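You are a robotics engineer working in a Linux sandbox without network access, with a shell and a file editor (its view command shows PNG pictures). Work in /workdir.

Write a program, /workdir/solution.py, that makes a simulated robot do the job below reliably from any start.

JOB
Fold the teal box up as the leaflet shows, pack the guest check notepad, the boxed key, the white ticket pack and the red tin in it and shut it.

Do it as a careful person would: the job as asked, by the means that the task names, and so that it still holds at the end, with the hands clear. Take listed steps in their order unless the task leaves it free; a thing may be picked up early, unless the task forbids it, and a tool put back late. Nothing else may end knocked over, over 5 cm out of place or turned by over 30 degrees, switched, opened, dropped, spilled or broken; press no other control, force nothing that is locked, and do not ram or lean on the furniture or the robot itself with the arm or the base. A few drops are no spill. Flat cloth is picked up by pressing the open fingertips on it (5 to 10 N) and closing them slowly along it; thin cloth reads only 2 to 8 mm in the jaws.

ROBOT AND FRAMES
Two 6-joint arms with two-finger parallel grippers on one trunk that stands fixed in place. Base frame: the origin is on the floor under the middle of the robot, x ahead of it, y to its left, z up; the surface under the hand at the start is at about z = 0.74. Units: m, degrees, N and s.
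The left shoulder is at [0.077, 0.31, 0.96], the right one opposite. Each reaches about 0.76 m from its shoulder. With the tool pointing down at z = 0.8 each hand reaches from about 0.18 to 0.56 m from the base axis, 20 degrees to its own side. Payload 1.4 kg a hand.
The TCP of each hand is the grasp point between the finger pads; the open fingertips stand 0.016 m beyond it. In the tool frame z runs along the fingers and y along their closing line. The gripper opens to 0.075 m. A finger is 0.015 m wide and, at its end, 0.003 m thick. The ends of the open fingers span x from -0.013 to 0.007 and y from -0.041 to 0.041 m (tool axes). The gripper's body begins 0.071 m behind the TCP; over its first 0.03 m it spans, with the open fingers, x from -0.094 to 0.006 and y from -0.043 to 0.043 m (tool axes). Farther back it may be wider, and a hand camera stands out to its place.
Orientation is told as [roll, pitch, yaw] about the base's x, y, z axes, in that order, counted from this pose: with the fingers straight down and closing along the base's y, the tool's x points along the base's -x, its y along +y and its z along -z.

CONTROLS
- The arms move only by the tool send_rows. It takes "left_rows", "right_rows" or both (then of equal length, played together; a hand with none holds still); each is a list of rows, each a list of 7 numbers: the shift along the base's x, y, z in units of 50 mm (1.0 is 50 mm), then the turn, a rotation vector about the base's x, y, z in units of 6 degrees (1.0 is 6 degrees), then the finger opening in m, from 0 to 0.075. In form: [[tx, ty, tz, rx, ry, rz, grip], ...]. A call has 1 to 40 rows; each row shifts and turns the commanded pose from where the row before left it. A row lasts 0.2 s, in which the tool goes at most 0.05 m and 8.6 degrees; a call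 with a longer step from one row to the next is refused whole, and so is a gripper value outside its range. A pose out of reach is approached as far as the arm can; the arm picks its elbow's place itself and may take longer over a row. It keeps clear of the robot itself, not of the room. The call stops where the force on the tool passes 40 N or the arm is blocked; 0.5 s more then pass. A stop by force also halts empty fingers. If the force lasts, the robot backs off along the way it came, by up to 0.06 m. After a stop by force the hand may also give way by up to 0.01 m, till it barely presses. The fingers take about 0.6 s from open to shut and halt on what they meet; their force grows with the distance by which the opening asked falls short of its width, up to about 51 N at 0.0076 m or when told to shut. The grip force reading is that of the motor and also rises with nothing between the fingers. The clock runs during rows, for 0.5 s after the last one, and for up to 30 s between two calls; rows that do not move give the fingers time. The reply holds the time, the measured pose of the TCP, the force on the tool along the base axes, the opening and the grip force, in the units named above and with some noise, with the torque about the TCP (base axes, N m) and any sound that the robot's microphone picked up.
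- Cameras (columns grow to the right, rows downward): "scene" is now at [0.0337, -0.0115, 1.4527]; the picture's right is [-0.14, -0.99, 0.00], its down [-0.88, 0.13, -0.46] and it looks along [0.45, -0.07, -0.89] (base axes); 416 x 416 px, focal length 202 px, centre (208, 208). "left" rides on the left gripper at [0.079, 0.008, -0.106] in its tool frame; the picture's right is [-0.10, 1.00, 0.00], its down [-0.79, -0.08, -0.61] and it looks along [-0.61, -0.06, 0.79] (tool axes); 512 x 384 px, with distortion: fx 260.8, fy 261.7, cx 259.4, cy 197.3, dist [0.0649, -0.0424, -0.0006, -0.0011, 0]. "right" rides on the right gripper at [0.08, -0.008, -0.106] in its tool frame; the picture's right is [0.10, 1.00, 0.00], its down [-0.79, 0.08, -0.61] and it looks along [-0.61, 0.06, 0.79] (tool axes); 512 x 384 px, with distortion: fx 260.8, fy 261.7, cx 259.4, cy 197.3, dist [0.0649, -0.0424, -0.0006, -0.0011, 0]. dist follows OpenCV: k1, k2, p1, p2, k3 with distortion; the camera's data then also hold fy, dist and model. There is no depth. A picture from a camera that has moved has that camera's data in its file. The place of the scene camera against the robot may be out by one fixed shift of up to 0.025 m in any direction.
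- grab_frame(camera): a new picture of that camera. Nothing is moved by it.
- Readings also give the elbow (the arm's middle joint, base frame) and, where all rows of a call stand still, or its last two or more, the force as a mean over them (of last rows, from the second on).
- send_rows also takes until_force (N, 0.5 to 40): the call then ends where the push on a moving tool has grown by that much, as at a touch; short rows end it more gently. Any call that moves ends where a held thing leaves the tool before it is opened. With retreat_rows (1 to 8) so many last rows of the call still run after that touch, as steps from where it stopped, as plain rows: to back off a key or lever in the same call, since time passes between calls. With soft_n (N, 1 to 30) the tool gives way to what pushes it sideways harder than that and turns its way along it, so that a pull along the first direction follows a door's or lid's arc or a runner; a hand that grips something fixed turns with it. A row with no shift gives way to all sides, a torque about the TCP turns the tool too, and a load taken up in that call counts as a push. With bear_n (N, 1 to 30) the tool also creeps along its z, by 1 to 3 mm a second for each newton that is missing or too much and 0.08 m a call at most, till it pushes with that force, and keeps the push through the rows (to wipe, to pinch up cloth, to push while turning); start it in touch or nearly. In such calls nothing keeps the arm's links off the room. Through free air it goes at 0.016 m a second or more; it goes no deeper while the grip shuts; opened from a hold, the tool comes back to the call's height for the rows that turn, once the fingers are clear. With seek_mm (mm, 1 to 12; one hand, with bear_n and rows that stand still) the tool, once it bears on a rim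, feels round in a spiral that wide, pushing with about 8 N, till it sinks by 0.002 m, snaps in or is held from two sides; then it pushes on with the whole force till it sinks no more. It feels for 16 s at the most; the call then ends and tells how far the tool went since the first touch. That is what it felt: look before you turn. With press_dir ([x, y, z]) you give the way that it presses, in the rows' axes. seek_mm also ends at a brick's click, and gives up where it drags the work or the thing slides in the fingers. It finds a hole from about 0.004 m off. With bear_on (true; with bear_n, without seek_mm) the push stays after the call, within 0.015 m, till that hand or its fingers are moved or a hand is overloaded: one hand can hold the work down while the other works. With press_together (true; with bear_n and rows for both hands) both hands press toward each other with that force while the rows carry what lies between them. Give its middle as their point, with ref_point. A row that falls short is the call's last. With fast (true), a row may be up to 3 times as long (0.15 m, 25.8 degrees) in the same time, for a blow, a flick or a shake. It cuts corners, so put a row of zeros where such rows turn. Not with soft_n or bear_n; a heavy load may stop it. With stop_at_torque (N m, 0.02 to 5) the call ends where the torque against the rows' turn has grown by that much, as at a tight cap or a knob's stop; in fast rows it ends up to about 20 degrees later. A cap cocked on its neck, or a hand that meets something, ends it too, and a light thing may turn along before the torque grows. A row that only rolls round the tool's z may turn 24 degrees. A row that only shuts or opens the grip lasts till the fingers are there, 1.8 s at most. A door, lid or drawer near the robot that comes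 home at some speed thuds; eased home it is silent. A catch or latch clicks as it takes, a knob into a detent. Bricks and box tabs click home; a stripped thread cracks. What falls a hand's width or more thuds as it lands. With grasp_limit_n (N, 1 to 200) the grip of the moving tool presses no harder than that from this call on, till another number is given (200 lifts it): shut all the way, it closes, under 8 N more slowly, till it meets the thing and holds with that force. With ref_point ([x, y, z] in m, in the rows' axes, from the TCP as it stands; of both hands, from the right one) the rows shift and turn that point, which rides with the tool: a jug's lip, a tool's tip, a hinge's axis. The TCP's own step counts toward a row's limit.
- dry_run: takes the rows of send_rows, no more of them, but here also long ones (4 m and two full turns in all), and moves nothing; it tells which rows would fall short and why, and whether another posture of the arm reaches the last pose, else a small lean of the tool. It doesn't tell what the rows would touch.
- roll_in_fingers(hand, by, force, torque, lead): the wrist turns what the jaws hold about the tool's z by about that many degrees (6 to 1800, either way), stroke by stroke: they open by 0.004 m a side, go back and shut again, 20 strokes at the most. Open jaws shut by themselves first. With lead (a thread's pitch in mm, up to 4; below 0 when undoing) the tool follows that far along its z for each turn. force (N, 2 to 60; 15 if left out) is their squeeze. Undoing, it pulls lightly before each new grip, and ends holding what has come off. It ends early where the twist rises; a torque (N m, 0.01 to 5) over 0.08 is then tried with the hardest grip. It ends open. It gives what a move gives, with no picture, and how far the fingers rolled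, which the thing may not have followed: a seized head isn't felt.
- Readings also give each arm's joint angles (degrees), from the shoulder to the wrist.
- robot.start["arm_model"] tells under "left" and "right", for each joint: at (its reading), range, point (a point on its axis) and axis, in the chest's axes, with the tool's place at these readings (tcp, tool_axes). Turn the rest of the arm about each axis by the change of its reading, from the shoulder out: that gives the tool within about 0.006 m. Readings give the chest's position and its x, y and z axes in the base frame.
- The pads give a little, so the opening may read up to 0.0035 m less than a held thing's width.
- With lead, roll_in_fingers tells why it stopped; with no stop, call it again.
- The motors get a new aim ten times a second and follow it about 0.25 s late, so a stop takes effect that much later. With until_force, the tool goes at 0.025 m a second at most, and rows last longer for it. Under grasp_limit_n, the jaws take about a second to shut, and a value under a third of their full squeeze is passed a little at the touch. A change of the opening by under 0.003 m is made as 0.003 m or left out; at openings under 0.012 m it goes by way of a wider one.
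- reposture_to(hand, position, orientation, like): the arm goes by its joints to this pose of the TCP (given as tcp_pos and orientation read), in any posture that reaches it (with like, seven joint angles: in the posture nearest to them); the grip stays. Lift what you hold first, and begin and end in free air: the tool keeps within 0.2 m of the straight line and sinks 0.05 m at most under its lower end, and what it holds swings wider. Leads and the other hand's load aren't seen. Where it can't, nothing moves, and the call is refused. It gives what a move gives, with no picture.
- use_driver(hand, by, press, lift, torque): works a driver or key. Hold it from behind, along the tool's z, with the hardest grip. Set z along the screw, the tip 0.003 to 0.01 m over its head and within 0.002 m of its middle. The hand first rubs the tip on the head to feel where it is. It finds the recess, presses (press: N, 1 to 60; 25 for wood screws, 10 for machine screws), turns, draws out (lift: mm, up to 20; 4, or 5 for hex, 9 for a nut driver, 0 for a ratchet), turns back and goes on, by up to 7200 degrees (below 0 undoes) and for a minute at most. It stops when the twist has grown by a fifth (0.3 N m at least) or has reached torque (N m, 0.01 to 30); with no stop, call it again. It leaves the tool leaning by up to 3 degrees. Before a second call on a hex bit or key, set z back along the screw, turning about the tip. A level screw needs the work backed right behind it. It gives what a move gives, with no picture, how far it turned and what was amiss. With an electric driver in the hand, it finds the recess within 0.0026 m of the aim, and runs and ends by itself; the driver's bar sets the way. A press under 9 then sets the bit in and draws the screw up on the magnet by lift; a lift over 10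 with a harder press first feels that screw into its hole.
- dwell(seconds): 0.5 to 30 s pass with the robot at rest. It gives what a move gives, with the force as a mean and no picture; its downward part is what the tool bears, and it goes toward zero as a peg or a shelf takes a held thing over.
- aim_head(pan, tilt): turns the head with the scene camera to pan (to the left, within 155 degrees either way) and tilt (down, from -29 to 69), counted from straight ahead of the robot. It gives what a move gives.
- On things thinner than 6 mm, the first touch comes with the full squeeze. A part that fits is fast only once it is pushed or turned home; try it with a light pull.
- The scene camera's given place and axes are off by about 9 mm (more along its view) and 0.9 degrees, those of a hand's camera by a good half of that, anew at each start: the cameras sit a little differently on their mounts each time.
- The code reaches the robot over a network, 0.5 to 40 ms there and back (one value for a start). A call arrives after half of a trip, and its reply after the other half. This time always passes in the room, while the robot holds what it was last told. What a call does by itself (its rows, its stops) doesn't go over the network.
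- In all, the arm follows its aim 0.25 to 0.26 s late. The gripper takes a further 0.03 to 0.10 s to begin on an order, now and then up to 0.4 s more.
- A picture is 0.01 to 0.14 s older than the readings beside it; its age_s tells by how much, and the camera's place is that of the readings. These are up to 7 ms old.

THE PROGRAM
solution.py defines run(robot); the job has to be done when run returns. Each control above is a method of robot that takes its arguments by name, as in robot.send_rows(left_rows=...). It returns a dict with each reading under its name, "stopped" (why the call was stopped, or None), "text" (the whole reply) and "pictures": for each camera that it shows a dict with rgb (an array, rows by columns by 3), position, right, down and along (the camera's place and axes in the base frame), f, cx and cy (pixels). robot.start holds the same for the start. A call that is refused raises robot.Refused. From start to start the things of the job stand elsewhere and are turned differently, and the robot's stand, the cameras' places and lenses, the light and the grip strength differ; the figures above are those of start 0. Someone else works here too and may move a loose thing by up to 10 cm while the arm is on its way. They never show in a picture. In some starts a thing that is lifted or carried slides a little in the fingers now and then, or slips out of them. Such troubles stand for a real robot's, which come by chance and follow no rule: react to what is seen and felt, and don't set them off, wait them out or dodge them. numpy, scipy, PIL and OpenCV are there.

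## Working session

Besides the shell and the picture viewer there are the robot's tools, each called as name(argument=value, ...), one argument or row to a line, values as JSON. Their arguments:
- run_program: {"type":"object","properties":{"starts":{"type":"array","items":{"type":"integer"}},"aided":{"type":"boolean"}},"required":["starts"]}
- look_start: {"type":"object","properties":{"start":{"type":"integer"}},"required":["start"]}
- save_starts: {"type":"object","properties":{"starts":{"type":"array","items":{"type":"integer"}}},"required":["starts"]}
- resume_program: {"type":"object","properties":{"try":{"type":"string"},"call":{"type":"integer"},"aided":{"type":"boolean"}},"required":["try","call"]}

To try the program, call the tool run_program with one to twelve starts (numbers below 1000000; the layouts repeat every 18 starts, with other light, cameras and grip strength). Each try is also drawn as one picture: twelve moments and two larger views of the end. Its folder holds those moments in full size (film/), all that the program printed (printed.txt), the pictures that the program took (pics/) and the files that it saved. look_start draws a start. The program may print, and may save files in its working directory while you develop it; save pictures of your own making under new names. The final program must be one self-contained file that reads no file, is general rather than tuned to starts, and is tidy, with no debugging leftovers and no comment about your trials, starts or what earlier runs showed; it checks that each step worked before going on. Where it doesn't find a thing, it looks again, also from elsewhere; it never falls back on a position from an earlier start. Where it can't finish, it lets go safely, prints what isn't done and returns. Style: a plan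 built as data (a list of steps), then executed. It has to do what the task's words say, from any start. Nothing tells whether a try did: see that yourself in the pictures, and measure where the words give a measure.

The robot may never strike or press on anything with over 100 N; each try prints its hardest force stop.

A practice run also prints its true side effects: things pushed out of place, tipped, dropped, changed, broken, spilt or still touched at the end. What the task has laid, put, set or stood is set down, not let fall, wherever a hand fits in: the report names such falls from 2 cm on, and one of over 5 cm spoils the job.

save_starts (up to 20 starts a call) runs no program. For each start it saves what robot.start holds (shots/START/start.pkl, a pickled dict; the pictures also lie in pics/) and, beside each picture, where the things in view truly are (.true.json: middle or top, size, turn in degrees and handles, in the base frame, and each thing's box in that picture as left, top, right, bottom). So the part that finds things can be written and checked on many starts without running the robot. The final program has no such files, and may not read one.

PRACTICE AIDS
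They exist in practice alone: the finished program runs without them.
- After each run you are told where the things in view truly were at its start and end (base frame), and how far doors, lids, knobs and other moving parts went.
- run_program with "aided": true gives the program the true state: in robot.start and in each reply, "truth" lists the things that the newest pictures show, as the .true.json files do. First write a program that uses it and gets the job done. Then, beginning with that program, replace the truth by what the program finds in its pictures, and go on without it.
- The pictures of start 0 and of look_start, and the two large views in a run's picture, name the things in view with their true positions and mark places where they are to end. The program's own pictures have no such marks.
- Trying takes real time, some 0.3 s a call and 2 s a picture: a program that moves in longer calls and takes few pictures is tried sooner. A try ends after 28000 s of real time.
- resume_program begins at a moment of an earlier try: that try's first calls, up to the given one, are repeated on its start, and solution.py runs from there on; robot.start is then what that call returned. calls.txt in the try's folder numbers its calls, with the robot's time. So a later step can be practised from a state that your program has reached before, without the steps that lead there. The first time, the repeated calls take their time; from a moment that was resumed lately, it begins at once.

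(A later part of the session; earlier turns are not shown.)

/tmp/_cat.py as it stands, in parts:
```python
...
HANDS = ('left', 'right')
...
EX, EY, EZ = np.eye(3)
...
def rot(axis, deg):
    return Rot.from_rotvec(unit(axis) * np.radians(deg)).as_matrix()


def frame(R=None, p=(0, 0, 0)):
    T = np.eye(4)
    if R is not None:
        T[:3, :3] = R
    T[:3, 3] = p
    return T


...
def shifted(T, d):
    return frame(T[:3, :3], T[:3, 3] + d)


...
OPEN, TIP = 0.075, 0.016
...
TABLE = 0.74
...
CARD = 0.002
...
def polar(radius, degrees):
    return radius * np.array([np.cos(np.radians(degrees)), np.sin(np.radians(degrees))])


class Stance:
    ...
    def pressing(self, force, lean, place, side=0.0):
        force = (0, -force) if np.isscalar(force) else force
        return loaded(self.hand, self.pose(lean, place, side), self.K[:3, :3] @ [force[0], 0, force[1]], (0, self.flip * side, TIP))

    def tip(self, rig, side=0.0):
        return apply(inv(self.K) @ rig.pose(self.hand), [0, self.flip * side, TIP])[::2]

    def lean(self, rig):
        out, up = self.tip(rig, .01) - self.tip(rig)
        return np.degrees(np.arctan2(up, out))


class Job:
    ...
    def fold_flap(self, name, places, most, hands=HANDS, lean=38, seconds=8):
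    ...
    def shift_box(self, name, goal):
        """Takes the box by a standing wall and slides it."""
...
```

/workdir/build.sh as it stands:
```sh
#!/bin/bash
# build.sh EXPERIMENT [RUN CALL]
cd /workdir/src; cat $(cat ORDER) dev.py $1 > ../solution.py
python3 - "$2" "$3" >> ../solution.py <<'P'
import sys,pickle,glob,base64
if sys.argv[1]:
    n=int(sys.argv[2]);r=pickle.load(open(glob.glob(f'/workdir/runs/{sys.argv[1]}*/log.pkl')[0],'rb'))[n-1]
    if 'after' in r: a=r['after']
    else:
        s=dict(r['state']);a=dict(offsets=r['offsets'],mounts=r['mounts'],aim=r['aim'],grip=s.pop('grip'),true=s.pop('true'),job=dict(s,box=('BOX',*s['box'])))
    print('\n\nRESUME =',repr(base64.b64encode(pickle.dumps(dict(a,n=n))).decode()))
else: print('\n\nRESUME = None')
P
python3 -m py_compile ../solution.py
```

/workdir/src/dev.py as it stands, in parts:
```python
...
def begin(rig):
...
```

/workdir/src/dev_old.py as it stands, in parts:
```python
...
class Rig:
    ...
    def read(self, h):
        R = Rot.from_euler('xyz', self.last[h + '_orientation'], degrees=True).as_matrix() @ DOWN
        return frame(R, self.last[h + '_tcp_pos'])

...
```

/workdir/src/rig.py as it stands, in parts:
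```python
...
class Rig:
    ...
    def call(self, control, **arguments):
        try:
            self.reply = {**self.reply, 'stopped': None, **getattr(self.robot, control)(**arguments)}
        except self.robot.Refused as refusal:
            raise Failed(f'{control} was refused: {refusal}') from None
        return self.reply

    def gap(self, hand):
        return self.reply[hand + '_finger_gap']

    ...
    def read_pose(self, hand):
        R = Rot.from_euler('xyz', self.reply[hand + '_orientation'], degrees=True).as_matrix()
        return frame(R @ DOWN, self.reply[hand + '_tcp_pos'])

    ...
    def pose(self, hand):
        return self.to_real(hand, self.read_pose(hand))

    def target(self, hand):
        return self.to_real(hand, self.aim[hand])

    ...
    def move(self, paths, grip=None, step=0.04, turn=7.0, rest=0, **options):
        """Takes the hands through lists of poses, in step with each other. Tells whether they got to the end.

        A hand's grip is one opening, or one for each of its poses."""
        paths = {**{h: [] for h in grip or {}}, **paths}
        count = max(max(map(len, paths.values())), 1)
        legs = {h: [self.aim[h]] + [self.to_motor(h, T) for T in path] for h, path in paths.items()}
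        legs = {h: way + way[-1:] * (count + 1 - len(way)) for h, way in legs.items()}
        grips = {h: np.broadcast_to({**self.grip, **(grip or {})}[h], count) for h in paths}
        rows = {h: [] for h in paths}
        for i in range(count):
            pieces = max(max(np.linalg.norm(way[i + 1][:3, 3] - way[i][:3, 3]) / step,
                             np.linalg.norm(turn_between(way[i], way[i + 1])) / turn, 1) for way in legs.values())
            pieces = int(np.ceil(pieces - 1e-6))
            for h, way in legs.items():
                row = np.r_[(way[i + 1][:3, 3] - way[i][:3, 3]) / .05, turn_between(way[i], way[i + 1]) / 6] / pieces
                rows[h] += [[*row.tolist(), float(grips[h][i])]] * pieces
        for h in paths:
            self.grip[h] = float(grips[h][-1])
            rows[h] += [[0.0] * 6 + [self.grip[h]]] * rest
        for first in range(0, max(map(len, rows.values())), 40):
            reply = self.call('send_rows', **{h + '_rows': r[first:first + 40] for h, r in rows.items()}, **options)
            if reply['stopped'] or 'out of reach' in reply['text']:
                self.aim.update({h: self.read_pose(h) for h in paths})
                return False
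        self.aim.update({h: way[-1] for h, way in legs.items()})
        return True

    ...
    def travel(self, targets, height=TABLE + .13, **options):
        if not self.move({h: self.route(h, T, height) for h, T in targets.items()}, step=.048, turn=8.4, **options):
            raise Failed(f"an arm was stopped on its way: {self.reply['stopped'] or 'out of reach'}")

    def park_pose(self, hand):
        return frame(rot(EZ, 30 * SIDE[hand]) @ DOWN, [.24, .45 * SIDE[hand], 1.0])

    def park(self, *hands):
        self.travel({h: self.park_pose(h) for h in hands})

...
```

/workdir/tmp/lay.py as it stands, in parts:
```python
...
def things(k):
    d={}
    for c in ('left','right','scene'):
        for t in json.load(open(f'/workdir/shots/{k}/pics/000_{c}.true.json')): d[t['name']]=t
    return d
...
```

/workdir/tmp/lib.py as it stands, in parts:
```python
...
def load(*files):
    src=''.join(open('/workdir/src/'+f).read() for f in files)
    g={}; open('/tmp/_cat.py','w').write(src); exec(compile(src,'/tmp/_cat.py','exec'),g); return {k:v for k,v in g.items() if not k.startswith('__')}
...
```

```bash
cd /workdir; python3 - <<'P'
import json,glob
for k in range(18):
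    for c in ('left','right','scene'):
        d=json.load(open(f'shots/{k}/pics/000_{c}.true.json'))
        if not isinstance(d,list): print(k,c,type(d),str(d)[:300])
d=json.load(open('shots/0/pics/000_scene.true.json'))
for t in d: print({k:v for k,v in t.items()})
P
```

```text
0 left <class 'dict'> {'time_s': 0.0, 'things': [{'name': 'teal box', 'centre': [0.442, -0.293, 0.741], 'size': [0.202, 0.149, 0.002], 'yaw': -3.0, 'tilt': 0, 'foot_top_z': [0.74, 0.742]}, {'name': 'guest check notepad', 'centre': [0.525, 0.176, 0.748], 'size': [0.054, 0.108, 0.016], 'yaw': 109.0, 'tilt': 0, 'foot_top_z'
0 right <class 'dict'> {'time_s': 0.0, 'things': [{'name': 'teal box', 'centre': [0.442, -0.293, 0.741], 'size': [0.202, 0.149, 0.002], 'yaw': -3.0, 'tilt': 0, 'foot_top_z': [0.74, 0.742], 'box': [135, 91, 235, 205]}, {'name': 'guest check notepad', 'centre': [0.525, 0.176, 0.748], 'size': [0.054, 0.108, 0.016], 'yaw': 10
0 scene <class 'dict'> {'time_s': 0.0, 'things': [{'name': 'teal box', 'centre': [0.442, -0.293, 0.741], 'size': [0.202, 0.149, 0.002], 'yaw': -3.0, 'tilt': 0, 'foot_top_z': [0.74, 0.742], 'box': [240, 173, 284, 216]}, {'name': 'guest check notepad', 'centre': [0.525, 0.176, 0.748], 'size': [0.054, 0.108, 0.016], 'yaw': 1
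1 left <class 'dict'> {'time_s': 0.0, 'things': [{'name': 'teal box', 'centre': [0.343, -0.285, 0.741], 'size': [0.202, 0.149, 0.002], 'yaw': 16.0, 'tilt': 0, 'foot_top_z': [0.74, 0.742], 'box': [-11, 73, 75, 199]}, {'name': 'guest check notepad', 'centre': [0.361, 0.087, 0.749], 'size': [0.054, 0.108, 0.016], 'yaw': -17
1 right <class 'dict'> {'time_s': 0.0, 'things': [{'name': 'teal box', 'centre': [0.343, -0.285, 0.741], 'size': [0.202, 0.149, 0.002], 'yaw': 16.0, 'tilt': 0, 'foot_top_z': [0.74, 0.742], 'box': [84, -2, 244, 171]}, {'name': 'guest check notepad', 'centre': [0.361, 0.087, 0.749], 'size': [0.054, 0.108, 0.016], 'yaw': -17
1 scene <class 'dict'> {'time_s': 0.0, 'things': [{'name': 'teal box', 'centre': [0.343, -0.285, 0.741], 'size': [0.202, 0.149, 0.002], 'yaw': 16.0, 'tilt': 0, 'foot_top_z': [0.74, 0.742], 'box': [214, 162, 272, 215]}, {'name': 'guest check notepad', 'centre': [0.361, 0.087, 0.749], 'size': [0.054, 0.108, 0.016], 'yaw': -
2 left <class 'dict'> {'time_s': 0.0, 'things': [{'name': 'teal box', 'centre': [0.429, -0.271, 0.741], 'size': [0.202, 0.149, 0.002], 'yaw': 21.0, 'tilt': 0, 'foot_top_z': [0.74, 0.742], 'box': [-11, 123, 92, 244]}, {'name': 'guest check notepad', 'centre': [0.491, 0.124, 0.748], 'size': [0.054, 0.108, 0.016], 'yaw': 7.
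2 right <class 'dict'> {'time_s': 0.0, 'things': [{'name': 'teal box', 'centre': [0.429, -0.271, 0.741], 'size': [0.202, 0.149, 0.002], 'yaw': 21.0, 'tilt': 0, 'foot_top_z': [0.74, 0.742], 'box': [109, 79, 254, 212]}, {'name': 'guest check notepad', 'centre': [0.491, 0.124, 0.748], 'size': [0.054, 0.108, 0.016], 'yaw': 7.
2 scene <class 'dict'> {'time_s': 0.0, 'things': [{'name': 'teal box', 'centre': [0.429, -0.271, 0.741], 'size': [0.202, 0.149, 0.002], 'yaw': 21.0, 'tilt': 0, 'foot_top_z': [0.74, 0.742], 'box': [218, 177, 271, 222]}, {'name': 'guest check notepad', 'centre': [0.491, 0.124, 0.748], 'size': [0.054, 0.108, 0.016], 'yaw': 7
3 left <class 'dict'> {'time_s': 0.0, 'things': [{'name': 'teal box', 'centre': [0.401, -0.252, 0.741], 'size': [0.202, 0.149, 0.002], 'yaw': 6.0, 'tilt': 0, 'foot_top_z': [0.74, 0.742]}, {'name': 'guest check notepad', 'centre': [0.553, 0.141, 0.748], 'size': [0.054, 0.108, 0.016], 'yaw': -83.0, 'tilt': 0, 'foot_top_z':
3 right <class 'dict'> {'time_s': 0.0, 'things': [{'name': 'teal box', 'centre': [0.401, -0.252, 0.741], 'size': [0.202, 0.149, 0.002], 'yaw': 6.0, 'tilt': 0, 'foot_top_z': [0.74, 0.742], 'box': [19, 47, 202, 202]}, {'name': 'guest check notepad', 'centre': [0.553, 0.141, 0.748], 'size': [0.054, 0.108, 0.016], 'yaw': -83.
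3 scene <class 'dict'> {'time_s': 0.0, 'things': [{'name': 'teal box', 'centre': [0.401, -0.252, 0.741], 'size': [0.202, 0.149, 0.002], 'yaw': 6.0, 'tilt': 0, 'foot_top_z': [0.74, 0.742], 'box': [222, 219, 265, 266]}, {'name': 'guest check notepad', 'centre': [0.553, 0.141, 0.748], 'size': [0.054, 0.108, 0.016], 'yaw': -8
4 left <class 'dict'> {'time_s': 0.0, 'things': [{'name': 'teal box', 'centre': [0.395, -0.255, 0.741], 'size': [0.202, 0.149, 0.002], 'yaw': -18.0, 'tilt': 0, 'foot_top_z': [0.74, 0.742]}, {'name': 'guest check notepad', 'centre': [0.473, 0.194, 0.748], 'size': [0.054, 0.108, 0.016], 'yaw': 6.0, 'tilt': 0, 'foot_top_z':
4 right <class 'dict'> {'time_s': 0.0, 'things': [{'name': 'teal box', 'centre': [0.395, -0.255, 0.741], 'size': [0.202, 0.149, 0.002], 'yaw': -18.0, 'tilt': 0, 'foot_top_z': [0.74, 0.742], 'box': [74, 21, 221, 199]}, {'name': 'guest check notepad', 'centre': [0.473, 0.194, 0.748], 'size': [0.054, 0.108, 0.016], 'yaw': 6.
4 scene <class 'dict'> {'time_s': 0.0, 'things': [{'name': 'teal box', 'centre': [0.395, -0.255, 0.741], 'size': [0.202, 0.149, 0.002], 'yaw': -18.0, 'tilt': 0, 'foot_top_z': [0.74, 0.742], 'box': [236, 194, 271, 235]}, {'name': 'guest check notepad', 'centre': [0.473, 0.194, 0.748], 'size': [0.054, 0.108, 0.016], 'yaw': 
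5 left <class 'dict'> {'time_s': 0.0, 'things': [{'name': 'teal box', 'centre': [0.424, -0.185, 0.741], 'size': [0.202, 0.149, 0.002], 'yaw': -167.0, 'tilt': 0, 'foot_top_z': [0.74, 0.742], 'box': [-11, 91, 114, 238]}, {'name': 'guest check notepad', 'centre': [0.521, 0.139, 0.748], 'size': [0.054, 0.108, 0.016], 'yaw': 
5 right <class 'dict'> {'time_s': 0.0, 'things': [{'name': 'teal box', 'centre': [0.424, -0.185, 0.741], 'size': [0.202, 0.149, 0.002], 'yaw': -167.0, 'tilt': 0, 'foot_top_z': [0.74, 0.742], 'box': [117, 67, 259, 219]}, {'name': 'guest check notepad', 'centre': [0.521, 0.139, 0.748], 'size': [0.054, 0.108, 0.016], 'yaw': 
5 scene <class 'dict'> {'time_s': 0.0, 'things': [{'name': 'teal box', 'centre': [0.424, -0.185, 0.741], 'size': [0.202, 0.149, 0.002], 'yaw': -167.0, 'tilt': 0, 'foot_top_z': [0.74, 0.742], 'box': [211, 193, 269, 242]}, {'name': 'guest check notepad', 'centre': [0.521, 0.139, 0.748], 'size': [0.054, 0.108, 0.016], 'yaw':
6 left <class 'dict'> {'time_s': 0.0, 'things': [{'name': 'teal box', 'centre': [0.387, -0.209, 0.741], 'size': [0.202, 0.149, 0.002], 'yaw': -169.0, 'tilt': 0, 'foot_top_z': [0.74, 0.742]}, {'name': 'guest check notepad', 'centre': [0.501, 0.137, 0.748], 'size': [0.054, 0.108, 0.016], 'yaw': 115.0, 'tilt': 0, 'foot_top_
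6 right <class 'dict'> {'time_s': 0.0, 'things': [{'name': 'teal box', 'centre': [0.387, -0.209, 0.741], 'size': [0.202, 0.149, 0.002], 'yaw': -169.0, 'tilt': 0, 'foot_top_z': [0.74, 0.742], 'box': [160, 73, 284, 211]}, {'name': 'guest check notepad', 'centre': [0.501, 0.137, 0.748], 'size': [0.054, 0.108, 0.016], 'yaw': 
6 scene <class 'dict'> {'time_s': 0.0, 'things': [{'name': 'teal box', 'centre': [0.387, -0.209, 0.741], 'size': [0.202, 0.149, 0.002], 'yaw': -169.0, 'tilt': 0, 'foot_top_z': [0.74, 0.742], 'box': [198, 178, 243, 222]}, {'name': 'guest check notepad', 'centre': [0.501, 0.137, 0.748], 'size': [0.054, 0.108, 0.016], 'yaw':
7 left <class 'dict'> {'time_s': 0.0, 'things': [{'name': 'teal box', 'centre': [0.447, -0.277, 0.741], 'size': [0.202, 0.149, 0.002], 'yaw': -9.0, 'tilt': 0, 'foot_top_z': [0.74, 0.742]}, {'name': 'guest check notepad', 'centre': [0.469, 0.109, 0.748], 'size': [0.054, 0.108, 0.016], 'yaw': 116.0, 'tilt': 0, 'foot_top_z'
7 right <class 'dict'> {'time_s': 0.0, 'things': [{'name': 'teal box', 'centre': [0.447, -0.277, 0.741], 'size': [0.202, 0.149, 0.002], 'yaw': -9.0, 'tilt': 0, 'foot_top_z': [0.74, 0.742], 'box': [123, 86, 233, 216]}, {'name': 'guest check notepad', 'centre': [0.469, 0.109, 0.748], 'size': [0.054, 0.108, 0.016], 'yaw': 11
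7 scene <class 'dict'> {'time_s': 0.0, 'things': [{'name': 'teal box', 'centre': [0.447, -0.277, 0.741], 'size': [0.202, 0.149, 0.002], 'yaw': -9.0, 'tilt': 0, 'foot_top_z': [0.74, 0.742], 'box': [238, 192, 269, 226]}, {'name': 'guest check notepad', 'centre': [0.469, 0.109, 0.748], 'size': [0.054, 0.108, 0.016], 'yaw': 1
8 left <class 'dict'> {'time_s': 0.0, 'things': [{'name': 'teal box', 'centre': [0.376, -0.389, 0.741], 'size': [0.202, 0.149, 0.002], 'yaw': 2.0, 'tilt': 0, 'foot_top_z': [0.74, 0.742]}, {'name': 'guest check notepad', 'centre': [0.379, 0.043, 0.748], 'size': [0.054, 0.108, 0.016], 'yaw': 139.0, 'tilt': 0, 'foot_top_z':
8 right <class 'dict'> {'time_s': 0.0, 'things': [{'name': 'teal box', 'centre': [0.376, -0.389, 0.741], 'size': [0.202, 0.149, 0.002], 'yaw': 2.0, 'tilt': 0, 'foot_top_z': [0.74, 0.742], 'box': [58, 16, 219, 190]}, {'name': 'guest check notepad', 'centre': [0.379, 0.043, 0.748], 'size': [0.054, 0.108, 0.016], 'yaw': 139.
8 scene <class 'dict'> {'time_s': 0.0, 'things': [{'name': 'teal box', 'centre': [0.376, -0.389, 0.741], 'size': [0.202, 0.149, 0.002], 'yaw': 2.0, 'tilt': 0, 'foot_top_z': [0.74, 0.742], 'box': [228, 153, 273, 192]}, {'name': 'guest check notepad', 'centre': [0.379, 0.043, 0.748], 'size': [0.054, 0.108, 0.016], 'yaw': 13
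9 left <class 'dict'> {'time_s': 0.0, 'things': [{'name': 'teal box', 'centre': [0.486, -0.332, 0.741], 'size': [0.202, 0.149, 0.002], 'yaw': 38.0, 'tilt': 0, 'foot_top_z': [0.74, 0.742], 'box': [-11, 182, 86, 270]}, {'name': 'guest check notepad', 'centre': [0.552, 0.13, 0.748], 'size': [0.054, 0.108, 0.016], 'yaw': -17
9 right <class 'dict'> {'time_s': 0.0, 'things': [{'name': 'teal box', 'centre': [0.486, -0.332, 0.741], 'size': [0.202, 0.149, 0.002], 'yaw': 38.0, 'tilt': 0, 'foot_top_z': [0.74, 0.742], 'box': [74, 99, 249, 244]}, {'name': 'guest check notepad', 'centre': [0.552, 0.13, 0.748], 'size': [0.054, 0.108, 0.016], 'yaw': -171
9 scene <class 'dict'> {'time_s': 0.0, 'things': [{'name': 'teal box', 'centre': [0.486, -0.332, 0.741], 'size': [0.202, 0.149, 0.002], 'yaw': 38.0, 'tilt': 0, 'foot_top_z': [0.74, 0.742], 'box': [220, 185, 267, 215]}, {'name': 'guest check notepad', 'centre': [0.552, 0.13, 0.748], 'size': [0.054, 0.108, 0.016], 'yaw': -1
10 left <class 'dict'> {'time_s': 0.0, 'things': [{'name': 'teal box', 'centre': [0.37, -0.303, 0.741], 'size': [0.202, 0.149, 0.002], 'yaw': 23.0, 'tilt': 0, 'foot_top_z': [0.74, 0.742]}, {'name': 'guest check notepad', 'centre': [0.447, 0.144, 0.748], 'size': [0.054, 0.108, 0.016], 'yaw': -171.0, 'tilt': 0, 'foot_top_z'
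10 right <class 'dict'> {'time_s': 0.0, 'things': [{'name': 'teal box', 'centre': [0.37, -0.303, 0.741], 'size': [0.202, 0.149, 0.002], 'yaw': 23.0, 'tilt': 0, 'foot_top_z': [0.74, 0.742], 'box': [27, -4, 217, 188]}, {'name': 'guest check notepad', 'centre': [0.447, 0.144, 0.748], 'size': [0.054, 0.108, 0.016], 'yaw': -171
10 scene <class 'dict'> {'time_s': 0.0, 'things': [{'name': 'teal box', 'centre': [0.37, -0.303, 0.741], 'size': [0.202, 0.149, 0.002], 'yaw': 23.0, 'tilt': 0, 'foot_top_z': [0.74, 0.742], 'box': [218, 191, 267, 233]}, {'name': 'guest check notepad', 'centre': [0.447, 0.144, 0.748], 'size': [0.054, 0.108, 0.016], 'yaw': -1
11 left <class 'dict'> {'time_s': 0.0, 'things': [{'name': 'teal box', 'centre': [0.461, -0.283, 0.741], 'size': [0.202, 0.149, 0.002], 'yaw': 1.0, 'tilt': 0, 'foot_top_z': [0.74, 0.742], 'box': [-11, 183, 28, 234]}, {'name': 'guest check notepad', 'centre': [0.45, 0.146, 0.748], 'size': [0.054, 0.108, 0.016], 'yaw': 33.0
11 right <class 'dict'> {'time_s': 0.0, 'things': [{'name': 'teal box', 'centre': [0.461, -0.283, 0.741], 'size': [0.202, 0.149, 0.002], 'yaw': 1.0, 'tilt': 0, 'foot_top_z': [0.74, 0.742], 'box': [72, 133, 193, 231]}, {'name': 'guest check notepad', 'centre': [0.45, 0.146, 0.748], 'size': [0.054, 0.108, 0.016], 'yaw': 33.0
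11 scene <class 'dict'> {'time_s': 0.0, 'things': [{'name': 'teal box', 'centre': [0.461, -0.283, 0.741], 'size': [0.202, 0.149, 0.002], 'yaw': 1.0, 'tilt': 0, 'foot_top_z': [0.74, 0.742], 'box': [238, 174, 270, 213]}, {'name': 'guest check notepad', 'centre': [0.45, 0.146, 0.748], 'size': [0.054, 0.108, 0.016], 'yaw': 33.
12 left <class 'dict'> {'time_s': 0.0, 'things': [{'name': 'teal box', 'centre': [0.342, -0.277, 0.741], 'size': [0.202, 0.149, 0.002], 'yaw': -9.0, 'tilt': 0, 'foot_top_z': [0.74, 0.742]}, {'name': 'guest check notepad', 'centre': [0.563, 0.017, 0.748], 'size': [0.054, 0.108, 0.016], 'yaw': -119.0, 'tilt': 0, 'foot_top_z
12 right <class 'dict'> {'time_s': 0.0, 'things': [{'name': 'teal box', 'centre': [0.342, -0.277, 0.741], 'size': [0.202, 0.149, 0.002], 'yaw': -9.0, 'tilt': 0, 'foot_top_z': [0.74, 0.742], 'box': [138, -7, 302, 170]}, {'name': 'guest check notepad', 'centre': [0.563, 0.017, 0.748], 'size': [0.054, 0.108, 0.016], 'yaw': -1
12 scene <class 'dict'> {'time_s': 0.0, 'things': [{'name': 'teal box', 'centre': [0.342, -0.277, 0.741], 'size': [0.202, 0.149, 0.002], 'yaw': -9.0, 'tilt': 0, 'foot_top_z': [0.74, 0.742], 'box': [235, 213, 282, 262]}, {'name': 'guest check notepad', 'centre': [0.563, 0.017, 0.748], 'size': [0.054, 0.108, 0.016], 'yaw': -
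13 left <class 'dict'> {'time_s': 0.0, 'things': [{'name': 'teal box', 'centre': [0.405, -0.343, 0.741], 'size': [0.202, 0.149, 0.002], 'yaw': 3.0, 'tilt': 0, 'foot_top_z': [0.74, 0.742]}, {'name': 'guest check notepad', 'centre': [0.367, 0.122, 0.748], 'size': [0.054, 0.108, 0.016], 'yaw': 31.0, 'tilt': 0, 'foot_top_z': 
13 right <class 'dict'> {'time_s': 0.0, 'things': [{'name': 'teal box', 'centre': [0.405, -0.343, 0.741], 'size': [0.202, 0.149, 0.002], 'yaw': 3.0, 'tilt': 0, 'foot_top_z': [0.74, 0.742], 'box': [25, 58, 179, 202]}, {'name': 'guest check notepad', 'centre': [0.367, 0.122, 0.748], 'size': [0.054, 0.108, 0.016], 'yaw': 31.0
13 scene <class 'dict'> {'time_s': 0.0, 'things': [{'name': 'teal box', 'centre': [0.405, -0.343, 0.741], 'size': [0.202, 0.149, 0.002], 'yaw': 3.0, 'tilt': 0, 'foot_top_z': [0.74, 0.742], 'box': [235, 160, 277, 208]}, {'name': 'guest check notepad', 'centre': [0.367, 0.122, 0.748], 'size': [0.054, 0.108, 0.016], 'yaw': 31
14 left <class 'dict'> {'time_s': 0.0, 'things': [{'name': 'teal box', 'centre': [0.384, -0.247, 0.741], 'size': [0.202, 0.149, 0.002], 'yaw': 1.0, 'tilt': 0, 'foot_top_z': [0.74, 0.742], 'box': [-11, 183, 4, 202]}, {'name': 'guest check notepad', 'centre': [0.373, 0.163, 0.748], 'size': [0.054, 0.108, 0.016], 'yaw': -19.
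14 right <class 'dict'> {'time_s': 0.0, 'things': [{'name': 'teal box', 'centre': [0.384, -0.247, 0.741], 'size': [0.202, 0.149, 0.002], 'yaw': 1.0, 'tilt': 0, 'foot_top_z': [0.74, 0.742], 'box': [80, 47, 229, 202]}, {'name': 'guest check notepad', 'centre': [0.373, 0.163, 0.748], 'size': [0.054, 0.108, 0.016], 'yaw': -19.
14 scene <class 'dict'> {'time_s': 0.0, 'things': [{'name': 'teal box', 'centre': [0.384, -0.247, 0.741], 'size': [0.202, 0.149, 0.002], 'yaw': 1.0, 'tilt': 0, 'foot_top_z': [0.74, 0.742], 'box': [235, 190, 274, 228]}, {'name': 'guest check notepad', 'centre': [0.373, 0.163, 0.748], 'size': [0.054, 0.108, 0.016], 'yaw': -1
15 left <class 'dict'> {'time_s': 0.0, 'things': [{'name': 'teal box', 'centre': [0.387, -0.188, 0.741], 'size': [0.202, 0.149, 0.002], 'yaw': -18.0, 'tilt': 0, 'foot_top_z': [0.74, 0.742]}, {'name': 'guest check notepad', 'centre': [0.439, 0.121, 0.75], 'size': [0.054, 0.108, 0.016], 'yaw': -90.0, 'tilt': 0, 'foot_top_z'
15 right <class 'dict'> {'time_s': 0.0, 'things': [{'name': 'teal box', 'centre': [0.387, -0.188, 0.741], 'size': [0.202, 0.149, 0.002], 'yaw': -18.0, 'tilt': 0, 'foot_top_z': [0.74, 0.742], 'box': [112, -7, 274, 184]}, {'name': 'guest check notepad', 'centre': [0.439, 0.121, 0.75], 'size': [0.054, 0.108, 0.016], 'yaw': -9
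15 scene <class 'dict'> {'time_s': 0.0, 'things': [{'name': 'teal box', 'centre': [0.387, -0.188, 0.741], 'size': [0.202, 0.149, 0.002], 'yaw': -18.0, 'tilt': 0, 'foot_top_z': [0.74, 0.742], 'box': [209, 206, 242, 245]}, {'name': 'guest check notepad', 'centre': [0.439, 0.121, 0.75], 'size': [0.054, 0.108, 0.016], 'yaw': -
16 left <class 'dict'> {'time_s': 0.0, 'things': [{'name': 'teal box', 'centre': [0.43, -0.277, 0.741], 'size': [0.202, 0.149, 0.002], 'yaw': 15.0, 'tilt': 0, 'foot_top_z': [0.74, 0.742], 'box': [-11, 188, 29, 235]}, {'name': 'guest check notepad', 'centre': [0.46, 0.153, 0.748], 'size': [0.054, 0.108, 0.016], 'yaw': -28.
16 right <class 'dict'> {'time_s': 0.0, 'things': [{'name': 'teal box', 'centre': [0.43, -0.277, 0.741], 'size': [0.202, 0.149, 0.002], 'yaw': 15.0, 'tilt': 0, 'foot_top_z': [0.74, 0.742], 'box': [92, 71, 230, 196]}, {'name': 'guest check notepad', 'centre': [0.46, 0.153, 0.748], 'size': [0.054, 0.108, 0.016], 'yaw': -28.0
16 scene <class 'dict'> {'time_s': 0.0, 'things': [{'name': 'teal box', 'centre': [0.43, -0.277, 0.741], 'size': [0.202, 0.149, 0.002], 'yaw': 15.0, 'tilt': 0, 'foot_top_z': [0.74, 0.742], 'box': [228, 188, 273, 226]}, {'name': 'guest check notepad', 'centre': [0.46, 0.153, 0.748], 'size': [0.054, 0.108, 0.016], 'yaw': -28
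17 left <class 'dict'> {'time_s': 0.0, 'things': [{'name': 'teal box', 'centre': [0.402, -0.272, 0.741], 'size': [0.202, 0.149, 0.002], 'yaw': 18.0, 'tilt': 0, 'foot_top_z': [0.74, 0.742], 'box': [-11, 152, 20, 194]}, {'name': 'guest check notepad', 'centre': [0.433, 0.203, 0.748], 'size': [0.054, 0.108, 0.016], 'yaw': -1
17 right <class 'dict'> {'time_s': 0.0, 'things': [{'name': 'teal box', 'centre': [0.402, -0.272, 0.741], 'size': [0.202, 0.149, 0.002], 'yaw': 18.0, 'tilt': 0, 'foot_top_z': [0.74, 0.742], 'box': [111, 61, 245, 193]}, {'name': 'guest check notepad', 'centre': [0.433, 0.203, 0.748], 'size': [0.054, 0.108, 0.016], 'yaw': -1
17 scene <class 'dict'> {'time_s': 0.0, 'things': [{'name': 'teal box', 'centre': [0.402, -0.272, 0.741], 'size': [0.202, 0.149, 0.002], 'yaw': 18.0, 'tilt': 0, 'foot_top_z': [0.74, 0.742], 'box': [221, 183, 268, 225]}, {'name': 'guest check notepad', 'centre': [0.433, 0.203, 0.748], 'size': [0.054, 0.108, 0.016], 'yaw': -Traceback (most recent call last):
  File "<stdin>", line 7, in <module>
AttributeError: 'str' object has no attribute 'items'
```

```bash
cd /workdir; sed -i "s/\.true\.json')): d/.true.json'))['things']: d/" tmp/lay.py; python3 tmp/lay.py
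```

```text
 0 box 0.44,-0.29,-3  N:0.53,0.18,19 l0 r-  K:0.41,0.14,79 l0 r-20  T:0.64,0.15,110 l-40 r-  R:0.41,0.26,173 l0 r-40 
 1 box 0.34,-0.28,16  N:0.36,0.09,94 l0 r0  K:0.24,0.06,99 l0 r0  T:0.50,0.05,116 l-10 r-  R:0.49,-0.05,38 l20 r0 
 2 box 0.43,-0.27,21  N:0.49,0.12,97 l0 r-  K:0.37,0.10,131 l0 r0  T:0.57,0.02,49 l- r-30  R:0.67,0.03,62 l- r- 
 3 box 0.40,-0.25,6  N:0.55,0.14,7 l-10 r-  K:0.37,0.18,72 l0 r-30  T:0.57,0.24,122 l-10 r-  R:0.51,0.06,167 l0 r-30 
 4 box 0.40,-0.26,-18  N:0.47,0.19,96 l0 r-  K:0.37,0.24,102 l0 r-40  T:0.54,0.30,6 l-10 r-  R:0.56,0.09,145 l10 r-40 
 5 box 0.42,-0.18,-167  N:0.52,0.14,11 l-10 r-40  K:0.36,0.15,172 l0 r0  T:0.65,0.15,66 l- r-  R:0.63,0.07,70 l-30 r- 
 6 box 0.39,-0.21,-169  N:0.50,0.14,25 l0 r-40  K:0.34,0.12,120 l0 r0  T:0.62,0.13,20 l-30 r-  R:0.50,0.00,136 l0 r0 
 7 box 0.45,-0.28,-9  N:0.47,0.11,26 l0 r-30  K:0.34,0.01,90 l0 r0  T:0.71,0.14,6 l- r-  R:0.60,0.15,162 l-20 r- 
 8 box 0.38,-0.39,2  N:0.38,0.04,49 l0 r0  K:0.62,0.06,48 l- r-  T:0.50,0.13,172 l0 r-  R:0.52,-0.06,4 l-30 r0 
 9 box 0.49,-0.33,38  N:0.55,0.13,99 l0 r-  K:0.40,0.09,91 l0 r-10  T:0.68,0.04,152 l- r-  R:0.52,0.01,32 l0 r10 
10 box 0.37,-0.30,23  N:0.45,0.14,99 l0 r-40  K:0.30,0.18,94 l0 r-20  T:0.55,0.19,27 l-10 r-  R:0.23,0.11,173 l0 r0 
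11 box 0.46,-0.28,1  N:0.45,0.15,123 l0 r-  K:0.33,0.18,108 l0 r-20  T:0.65,0.21,124 l-40 r-  R:0.55,0.23,95 l0 r- 
12 box 0.34,-0.28,-9  N:0.56,0.02,151 l-30 r40  K:0.25,0.08,81 l0 r0  T:0.40,0.13,170 l0 r10  R:0.24,-0.06,35 l0 r0 
13 box 0.41,-0.34,3  N:0.37,0.12,121 l0 r0  K:0.26,0.08,91 l0 r0  T:0.46,0.02,81 l0 r-10  R:0.51,0.14,125 l0 r-40 
14 box 0.38,-0.25,1  N:0.37,0.16,71 l0 r-20  K:0.37,0.27,173 l0 r-  T:0.54,0.11,147 l-10 r-  R:0.46,0.17,98 l0 r-30 
15 box 0.39,-0.19,-18  N:0.44,0.12,0 l0 r-30  K:0.32,0.12,63 l0 r-10  T:0.61,0.14,1 l-30 r-  R:0.60,0.23,119 l10 r- 
16 box 0.43,-0.28,15  N:0.46,0.15,62 l0 r-30  K:0.33,0.16,107 l0 r-20  T:0.55,0.19,70 l0 r-  R:0.67,0.08,168 l-40 r- 
17 box 0.40,-0.27,18  N:0.43,0.20,75 l0 r-40  K:0.32,0.17,115 l0 r-20  T:0.57,0.21,171 l-10 r-  R:0.55,0.07,68 l10 r-40 
```

```bash
cd /workdir
python3 - <<'P'
import pickle,glob,collections,re
c=collections.Counter(); ex={}
for f in sorted(glob.glob('runs/0[234]*/log.pkl')):
    for r in pickle.load(open(f,'rb')):
        if r.get('control')=='send_rows' and (r.get('stopped') or 'reach' in r['text'] or 'heard' in r['text']):
            k=re.sub(r'[-\d.]+','#',str(r.get('stopped')))[:100]; c[k]+=1; ex[k]=r
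for k,n in c.items(): print(n,k,'||',ex[k]['text'].split('\n')[0][:330],'||',[l[:200] for l in ex[k]['text'].split('\n')[1:] if 'reach' in l or 'heard' in l or 'stop' in l])
print(sorted(ex[k].keys()))
P
```

```text
5 stopped in row # (right hand): the held thing left the tool; the commanded pose is now the measured  || clock: 385.3 || ['stopped in row 5 (right hand): the held thing left the tool; the commanded pose is now the measured one']
10 None || clock: 407.6 || ['left hand out of reach, approached as far as the arm can: row 23 (row 23: joint 4 at its end (1 is at the shoulder); short by 0.013 m and 5.0 degrees)']
2 stopped in row # (right hand): the arm was blocked (hand on something outside); the commanded pose i || clock: 177.1 || ['stops so far: 1', 'stopped in row 8 (right hand): the arm was blocked (hand on something outside); the commanded pose is now the measured one']
2 stopped in row # (right hand): the force on the tool passed its limit at # N (the readings are from  || clock: 382.6 || ['stops so far: 1, the hardest at 40 N', 'stopped in row 2 (right hand): the force on the tool passed its limit at 40 N (the readings are from after the stop); the commanded pose is now the measured one']
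['after', 'aim', 'args', 'arm_model', 'chest axes', 'chest position', 'clock', 'control', 'head pan, tilt', 'left_contact_force', 'left_elbow', 'left_finger_gap', 'left_grip_force', 'left_joint angles', 'left_mean force', 'left_orientation', 'left_tcp_pos', 'left_wrist_torque', 'mounts', 'offsets', "right joints allow a turn about the tool's z of", 'right_contact_force', 'right_elbow', 'right_finger_gap', 'right_grip_force', 'right_joint angles', 'right_mean force', 'right_orientation', 'right_tcp_pos', 'right_wrist_torque', 'stack', 'stopped', 'stopped in row 2 (right hand)', 'stops so far', 'taken', 'text']
```

```bash
cd /workdir; python3 - <<'P'
s=open('src/rig.py').read()
s=s.replace("""                self.aim.update({h: self.read_pose(h) for h in paths})
                return False""","""                self.aim.update({h: self.read_pose(h) for h in (HANDS if reply['stopped'] else paths)})
                return False""")
open('src/rig.py','w').write(s)
P
cat > src/e14.py <<'E'


def bend(self, s, most, lean, seconds=8):
    rig, hand = self.rig, s.hand
    x, radius = s.tip(rig)
    s.K = s.K @ frame(None, [x, 0, 0])
    foot = np.array([-s.length - .008, CARD / 2])

    def gap_for(angle, foot, lean):
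        normal = polar(1, angle - 90)
        return float(np.clip((CARD / 2 - normal @ foot) / (normal @ polar(1, lean)), .006, OPEN))

    wide = gap_for(90, foot, lean)
    top = foot + polar(wide, lean)
    shares = np.linspace(0, 1, 6)[1:]
    rig.move({hand: [s.pose(k * lean, top + (0, .004), k * wide / 2) for k in shares]}, grip={hand: shares * wide}, rest=1)
    self.trace(s, 'opened')
    place = foot.copy()
    rig.move({hand: [s.pose(lean, place - (0, .002), -wide / 2), s.pressing(15, lean, place, -wide / 2)]}, step=.02, rest=1)
    self.trace(s, 'footed')
    place[0] = s.tip(rig, -wide / 2)[0]
    for angle in (min(135, most), most, most):
        gaps = np.linspace(rig.grip[hand], gap_for(angle, (s.tip(rig, -rig.gap(hand) / 2)[0], CARD / 2), s.lean(rig)), 4)[1:]
        if abs(gaps[-1] - rig.grip[hand]) > .003:
            rig.move({hand: [s.pressing(15, lean, place, -g / 2) for g in gaps]}, grip={hand: gaps}, rest=1, grasp_limit_n=200)
        self.trace(s, f'swept {angle}')
    rig.call('dwell', seconds=seconds)
    self.trace(s, 'held')
    gaps = np.linspace(rig.grip[hand], OPEN, 5)[1:]
    rig.move({hand: [s.pressing(12, lean, place, -g / 2) for g in gaps] + [s.pose(lean - 8, place + (0, .008), -OPEN / 2), s.pose(0, (-.02, .05))]},
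             grip={hand: [*gaps, OPEN, OPEN]})


Job.bend = bend


def main(rig):
    job = self = begin(rig)
    rig.aim['left'] = rig.read_pose('left')
    rig.travel({'right': rig.park_pose('right'), 'left': shifted(rig.target('left'), .15 * EZ)})
    rig.park('left')
    job.fold_flap('wing-', (.215, .205, .225), 153, ['right'], lean=25)
    job.shift_box('side-', frame(rot(EZ, 33), [.45, -.33, TABLE]))
    job.fold_flap('flap', (0, .02, -.02, .04), 172, ['right'], lean=25)
    job.fold_flap('wing+', (.215, .205, .225), 153, ['right'], lean=25)
E
./build.sh e14.py 036 229
```

```text
(no output)
```

resume_program(
  try="036_start0",
  call=229,
  aided=true,
)

```text
start 0: the program ran to its end; ended at 566 s after 114 calls; force stops 0; side effects: none; picture: runs/041_start0/film.png
truly, at the start (base frame, m): teal box middle [0.442, -0.293, 0.741], turned -3.0 degrees; guest check notepad middle [0.525, 0.176, 0.748], turned 109.0 degrees; teal box inside top [0.442, -0.292, 0.742], turned -3.0 degrees; boxed key middle [0.41, 0.143, 0.748], turned -101.0 degrees; white ticket pack middle [0.635, 0.149, 0.748], turned 20.0 degrees; red tin middle [0.408, 0.257, 0.748], turned 173.0 degrees; teal box left back ear middle [0.318, -0.186, 0.741], turned to 0.0 degrees (shut 90.0, open 0.0); teal box left lid wing middle [0.332, -0.084, 0.741], turned to 0.0 degrees (shut 90.0, open 0.0); teal box left side middle [0.313, -0.288, 0.741], turned to 0.0 degrees (shut 90.0, open 0.0); teal box back wall middle [0.446, -0.191, 0.741], turned to -0.0 degrees (shut 90.0, open 0.0); teal box lid middle [0.451, -0.093, 0.741], turned to 0.0 degrees (shut 90.0, open 0.0); teal box left front ear middle [0.309, -0.389, 0.741], turned to -0.0 degrees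 (shut 90.0, open 0.0); teal box lid flap middle [0.455, 0.001, 0.741], turned to -0.0 degrees (shut 90.0, open 0.0); teal box front wall middle [0.437, -0.396, 0.741], turned to -0.0 degrees (shut 90.0, open 0.0); teal box right back ear middle [0.575, -0.198, 0.741], turned to 0.0 degrees (shut 90.0, open 0.0); teal box right lid wing middle [0.57, -0.095, 0.741], turned to 0.0 degrees (shut 90.0, open 0.0)
truly, at the end (base frame, m): teal box middle [0.437, -0.408, 0.741], turned 34.0 degrees; guest check notepad middle [0.525, 0.176, 0.748], turned 109.0 degrees; teal box inside top [0.436, -0.407, 0.742], turned 34.0 degrees; boxed key middle [0.41, 0.143, 0.748], turned -101.0 degrees; white ticket pack middle [0.635, 0.149, 0.748], turned 20.0 degrees; red tin middle [0.408, 0.257, 0.748], turned 173.0 degrees; teal box right lid wing middle [0.418, -0.175, 0.754], turned to 39.0 degrees (shut 90.0, open 0.0); teal box right back ear middle [0.454, -0.304, 0.769], turned to 80.0 degrees (shut 90.0, open 0.0); teal box lid middle [0.325, -0.241, 0.741], turned to 0.3 degrees (shut 90.0, open 0.0); teal box lid flap middle [0.273, -0.164, 0.749], turned to 19.3 degrees (shut 90.0, open 0.0); teal box back wall middle [0.38, -0.323, 0.741], turned to -0.4 degrees (shut 90.0, open 0.0); teal box right side middle [0.521, -0.352, 0.769], turned to 89.1 degrees (shut 90.0, open 0.0); teal box left back ear middle [0.335, -0.385, 0.769], turned to 83.0 degrees (shut 90.0, open 0.0); teal box left lid wing middle [0.227, -0.302, 0.753], turned to 35.0 degrees (shut 90.0, open 0.0); teal box right front ear middle [0.537, -0.428, 0.769], turned to 89.6 degrees (shut 90.0, open 0.0); leaflet middle [0.757, -0.178, 0.873], turned -83.0 degrees
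truly, parts that move: teal box left back ear turns from 90 (shut) to 0 (open) degrees: 0 at the start, 0 to 83.4 on the way, 83 at the end; teal box left lid wing turns from 90 (shut) to 0 (open) degrees: 0 at the start, 0 to 88.2 on the way, 35 at the end; teal box left side turns from 90 (shut) to 0 (open) degrees: 0 at the start, 0 to 89.8 on the way, 89.7 at the end; teal box back wall turns from 90 (shut) to 0 (open) degrees: -0 at the start, -0.4 to 0.1 on the way, -0.4 at the end; teal box lid turns from 90 (shut) to 0 (open) degrees: 0 at the start, -0.5 to 0.3 on the way, 0.3 at the end; teal box left front ear turns from 90 (shut) to 0 (open) degrees: -0 at the start, -0 to 89.6 on the way, 89.6 at the end; teal box lid flap turns from 90 (shut) to 0 (open) degrees: -0 at the start, -0 to 87.6 on the way, 19.3 at the end; teal box front wall turns from 90 (shut) to 0 (open) degrees: -0 at the start, -0 to 89.5 on the way, 89.5 at the end
ap:39 [0.447, -0.326]
  see #286 [ 0.448 -0.326] 33.0 share 0.88 err [0 3 0 0] flap:5/15
   #288 flap back [-8  2 67  1] lean -0.4 gap 75.0 0.0 F [0 1 6] 0.2  [0.447, -0.326]
   #290 flap climbed [-4 35 -2 35] lean -1.5 gap 1.5 12.2 F [ 0 -1  9] 0.1
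   #293 flap shut [-4 35 -3 35] lean -1.5 gap 0.9 50.5 F [ 0 -1  9] 0.1 flap:88 [0.45, -0.329]
   #295 flap opened [-54   4   3  31] lean 25.1 gap 62.6 0.1 F [1 1 0] 0.0 flap:44 [0.468, -0.355]
   #297 flap footed [-55   1   2  27] lean 24.7 gap 62.6 0.9 F [ 1  2 16] 0.4 flap:42 [0.468, -0.356]
   #299 flap swept 135 [-48   2  -9  21] lean 25.8 gap 42.8 4.6 F [ 2 -1 16] 0.3 flap:39 [0.476, -0.367]
   #301 flap swept 172 [-45  19 -27  28] lean 28.0 gap 20.1 39.1 F [ 2  1 27] 0.5 flap:54 [0.477, -0.377]
   #302 flap swept 172 [-45  19 -27  28] lean 28.0 gap 20.1 39.1 F [ 2  1 27] 0.5 flap:54 [0.477, -0.377]
   #304 flap held [-45  19 -27  28] lean 28.1 gap 19.8 38.5 F [ 3  1 26] 0.5 flap:54 [0.477, -0.377]
  see #308 [ 0.494 -0.365] 38.3 share 0.52 err [22 11  0  5] flap:103/18
  choose wing+ 29.4 {'hand': 'right', 'along': 0.215, 'slant': 0, 'flip': 1}
  see #311 [ 0.481 -0.385] 31.8 share 0.89 err [ 0  1  0 -1] wing-:32/35 wing+:-1/0
   #313 wing+ press [-11   0  58  -1] lean -1.2 gap 68.8 0.4 F [-1  1 22] 0.7
   #314 wing+ pinch [-9  0 48 -1] lean -1.6 gap 57.3 10.6 F [ 1 -1 21] 0.5
   #317 wing+ leant [-14  -1  33  24] lean 28.1 gap 53.3 7.4 F [-2  0 23] 0.4 wing+:38 [0.479, -0.383]
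  see #320 [ 0.482 -0.385] 31.7 share 0.86 err [ 1  0  0 -1] wing-:31/35 wing+:3/14
   #322 wing+ back [-10   2  65   0] lean -1.1 gap 75.0 0.1 F [0 0 7] 0.3  [0.48, -0.382]
   #324 wing+ climbed [ 4 34  8 34] lean 1.0 gap 4.7 8.3 F [2 0 7] 0.1
   #327 wing+ shut [-2 34 -1 34] lean -0.7 gap 1.2 41.4 F [ 2  0 10] 0.1 wing+:89 [0.475, -0.383]
   #329 wing+ opened [-54   3   2  29] lean 24.8 gap 62.6 0.0 F [ 1 -1  2] 0.0 wing+:46 [0.45, -0.397]
   #331 wing+ footed [-57   0   0  26] lean 24.5 gap 62.9 0.0 F [-2  0 18] 0.4 wing+:46 [0.45, -0.397]
   #333 wing+ swept 135 [-50   1 -11  20] lean 25.9 gap 43.4 0.2 F [ 0  0 16] 0.2 wing+:42 [0.447, -0.405]
   #335 wing+ swept 153 [-45   8 -16  24] lean 28.1 gap 32.9 20.3 F [ 0  0 20] 0.3 wing+:49 [0.445, -0.406]
   #337 wing+ swept 153 [-41  12 -17  25] lean 28.7 gap 27.0 10.5 F [-2  0 21] 0.3 wing+:53 [0.44, -0.406]
   #339 wing+ held [-41  12 -17  25] lean 28.8 gap 27.0 10.4 F [ 0  0 19] 0.3 wing+:53 [0.44, -0.406]
  see #343 [ 0.437 -0.412] 32.4 share 0.76 err [-2  0  0 -1] wing+:89/39
```

```bash
cd /workdir; cat > src/e14.py <<'E'


def bend(self, s, most, lean, seconds=8, force=8):
    rig, hand = self.rig, s.hand
    x, radius = s.tip(rig)
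    s.K = s.K @ frame(None, [x, 0, 0])

    def bending(angle):
        tilt = np.interp(angle, (90, 90 + lean, 145, 175), (0, lean, lean, 8))
        beyond = np.radians(angle - 90 - tilt)
        gap = (s.length - radius) * np.sin(beyond) + .003 if beyond > .01 else 0
        return s.pressing(force, tilt, polar(radius, angle), gap / 2), gap

    path, gaps = zip(*map(bending, np.r_[np.linspace(90, 90 + lean, 7)[1:], np.linspace(90 + lean, most, 5)[1:]]))
    rig.move({hand: path}, grip={hand: gaps}, rest=2)
    self.trace(s, f'bent r={radius:.3f}')
    rig.call('dwell', seconds=seconds)
    self.trace(s, f'held r={radius:.3f}')
    rig.move({hand: [s.pose(min(a - 90, lean - 8), polar(radius + .002, a)) for a in np.linspace(most - 15, 90, 7)]}, grip={hand: .03})


Job.bend = bend


def main(rig):
    job = self = begin(rig)
    rig.aim['left'] = rig.read_pose('left')
    rig.travel({'right': rig.park_pose('right'), 'left': shifted(rig.target('left'), .15 * EZ)})
    rig.park('left')
    job.shift_box('side-', frame(rot(EZ, 5), [.405, -.40, TABLE]))
    job.fold_flap('wing-', (.215, .205, .225), 150, ['right'])
    job.fold_flap('wing+', (.215, .205, .225), 150, ['right'])
    job.fold_flap('flap', (0, .02, -.02, .04), 172, ['right'])
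E
./build.sh e14.py 036 229
```

```text
(no output)
```

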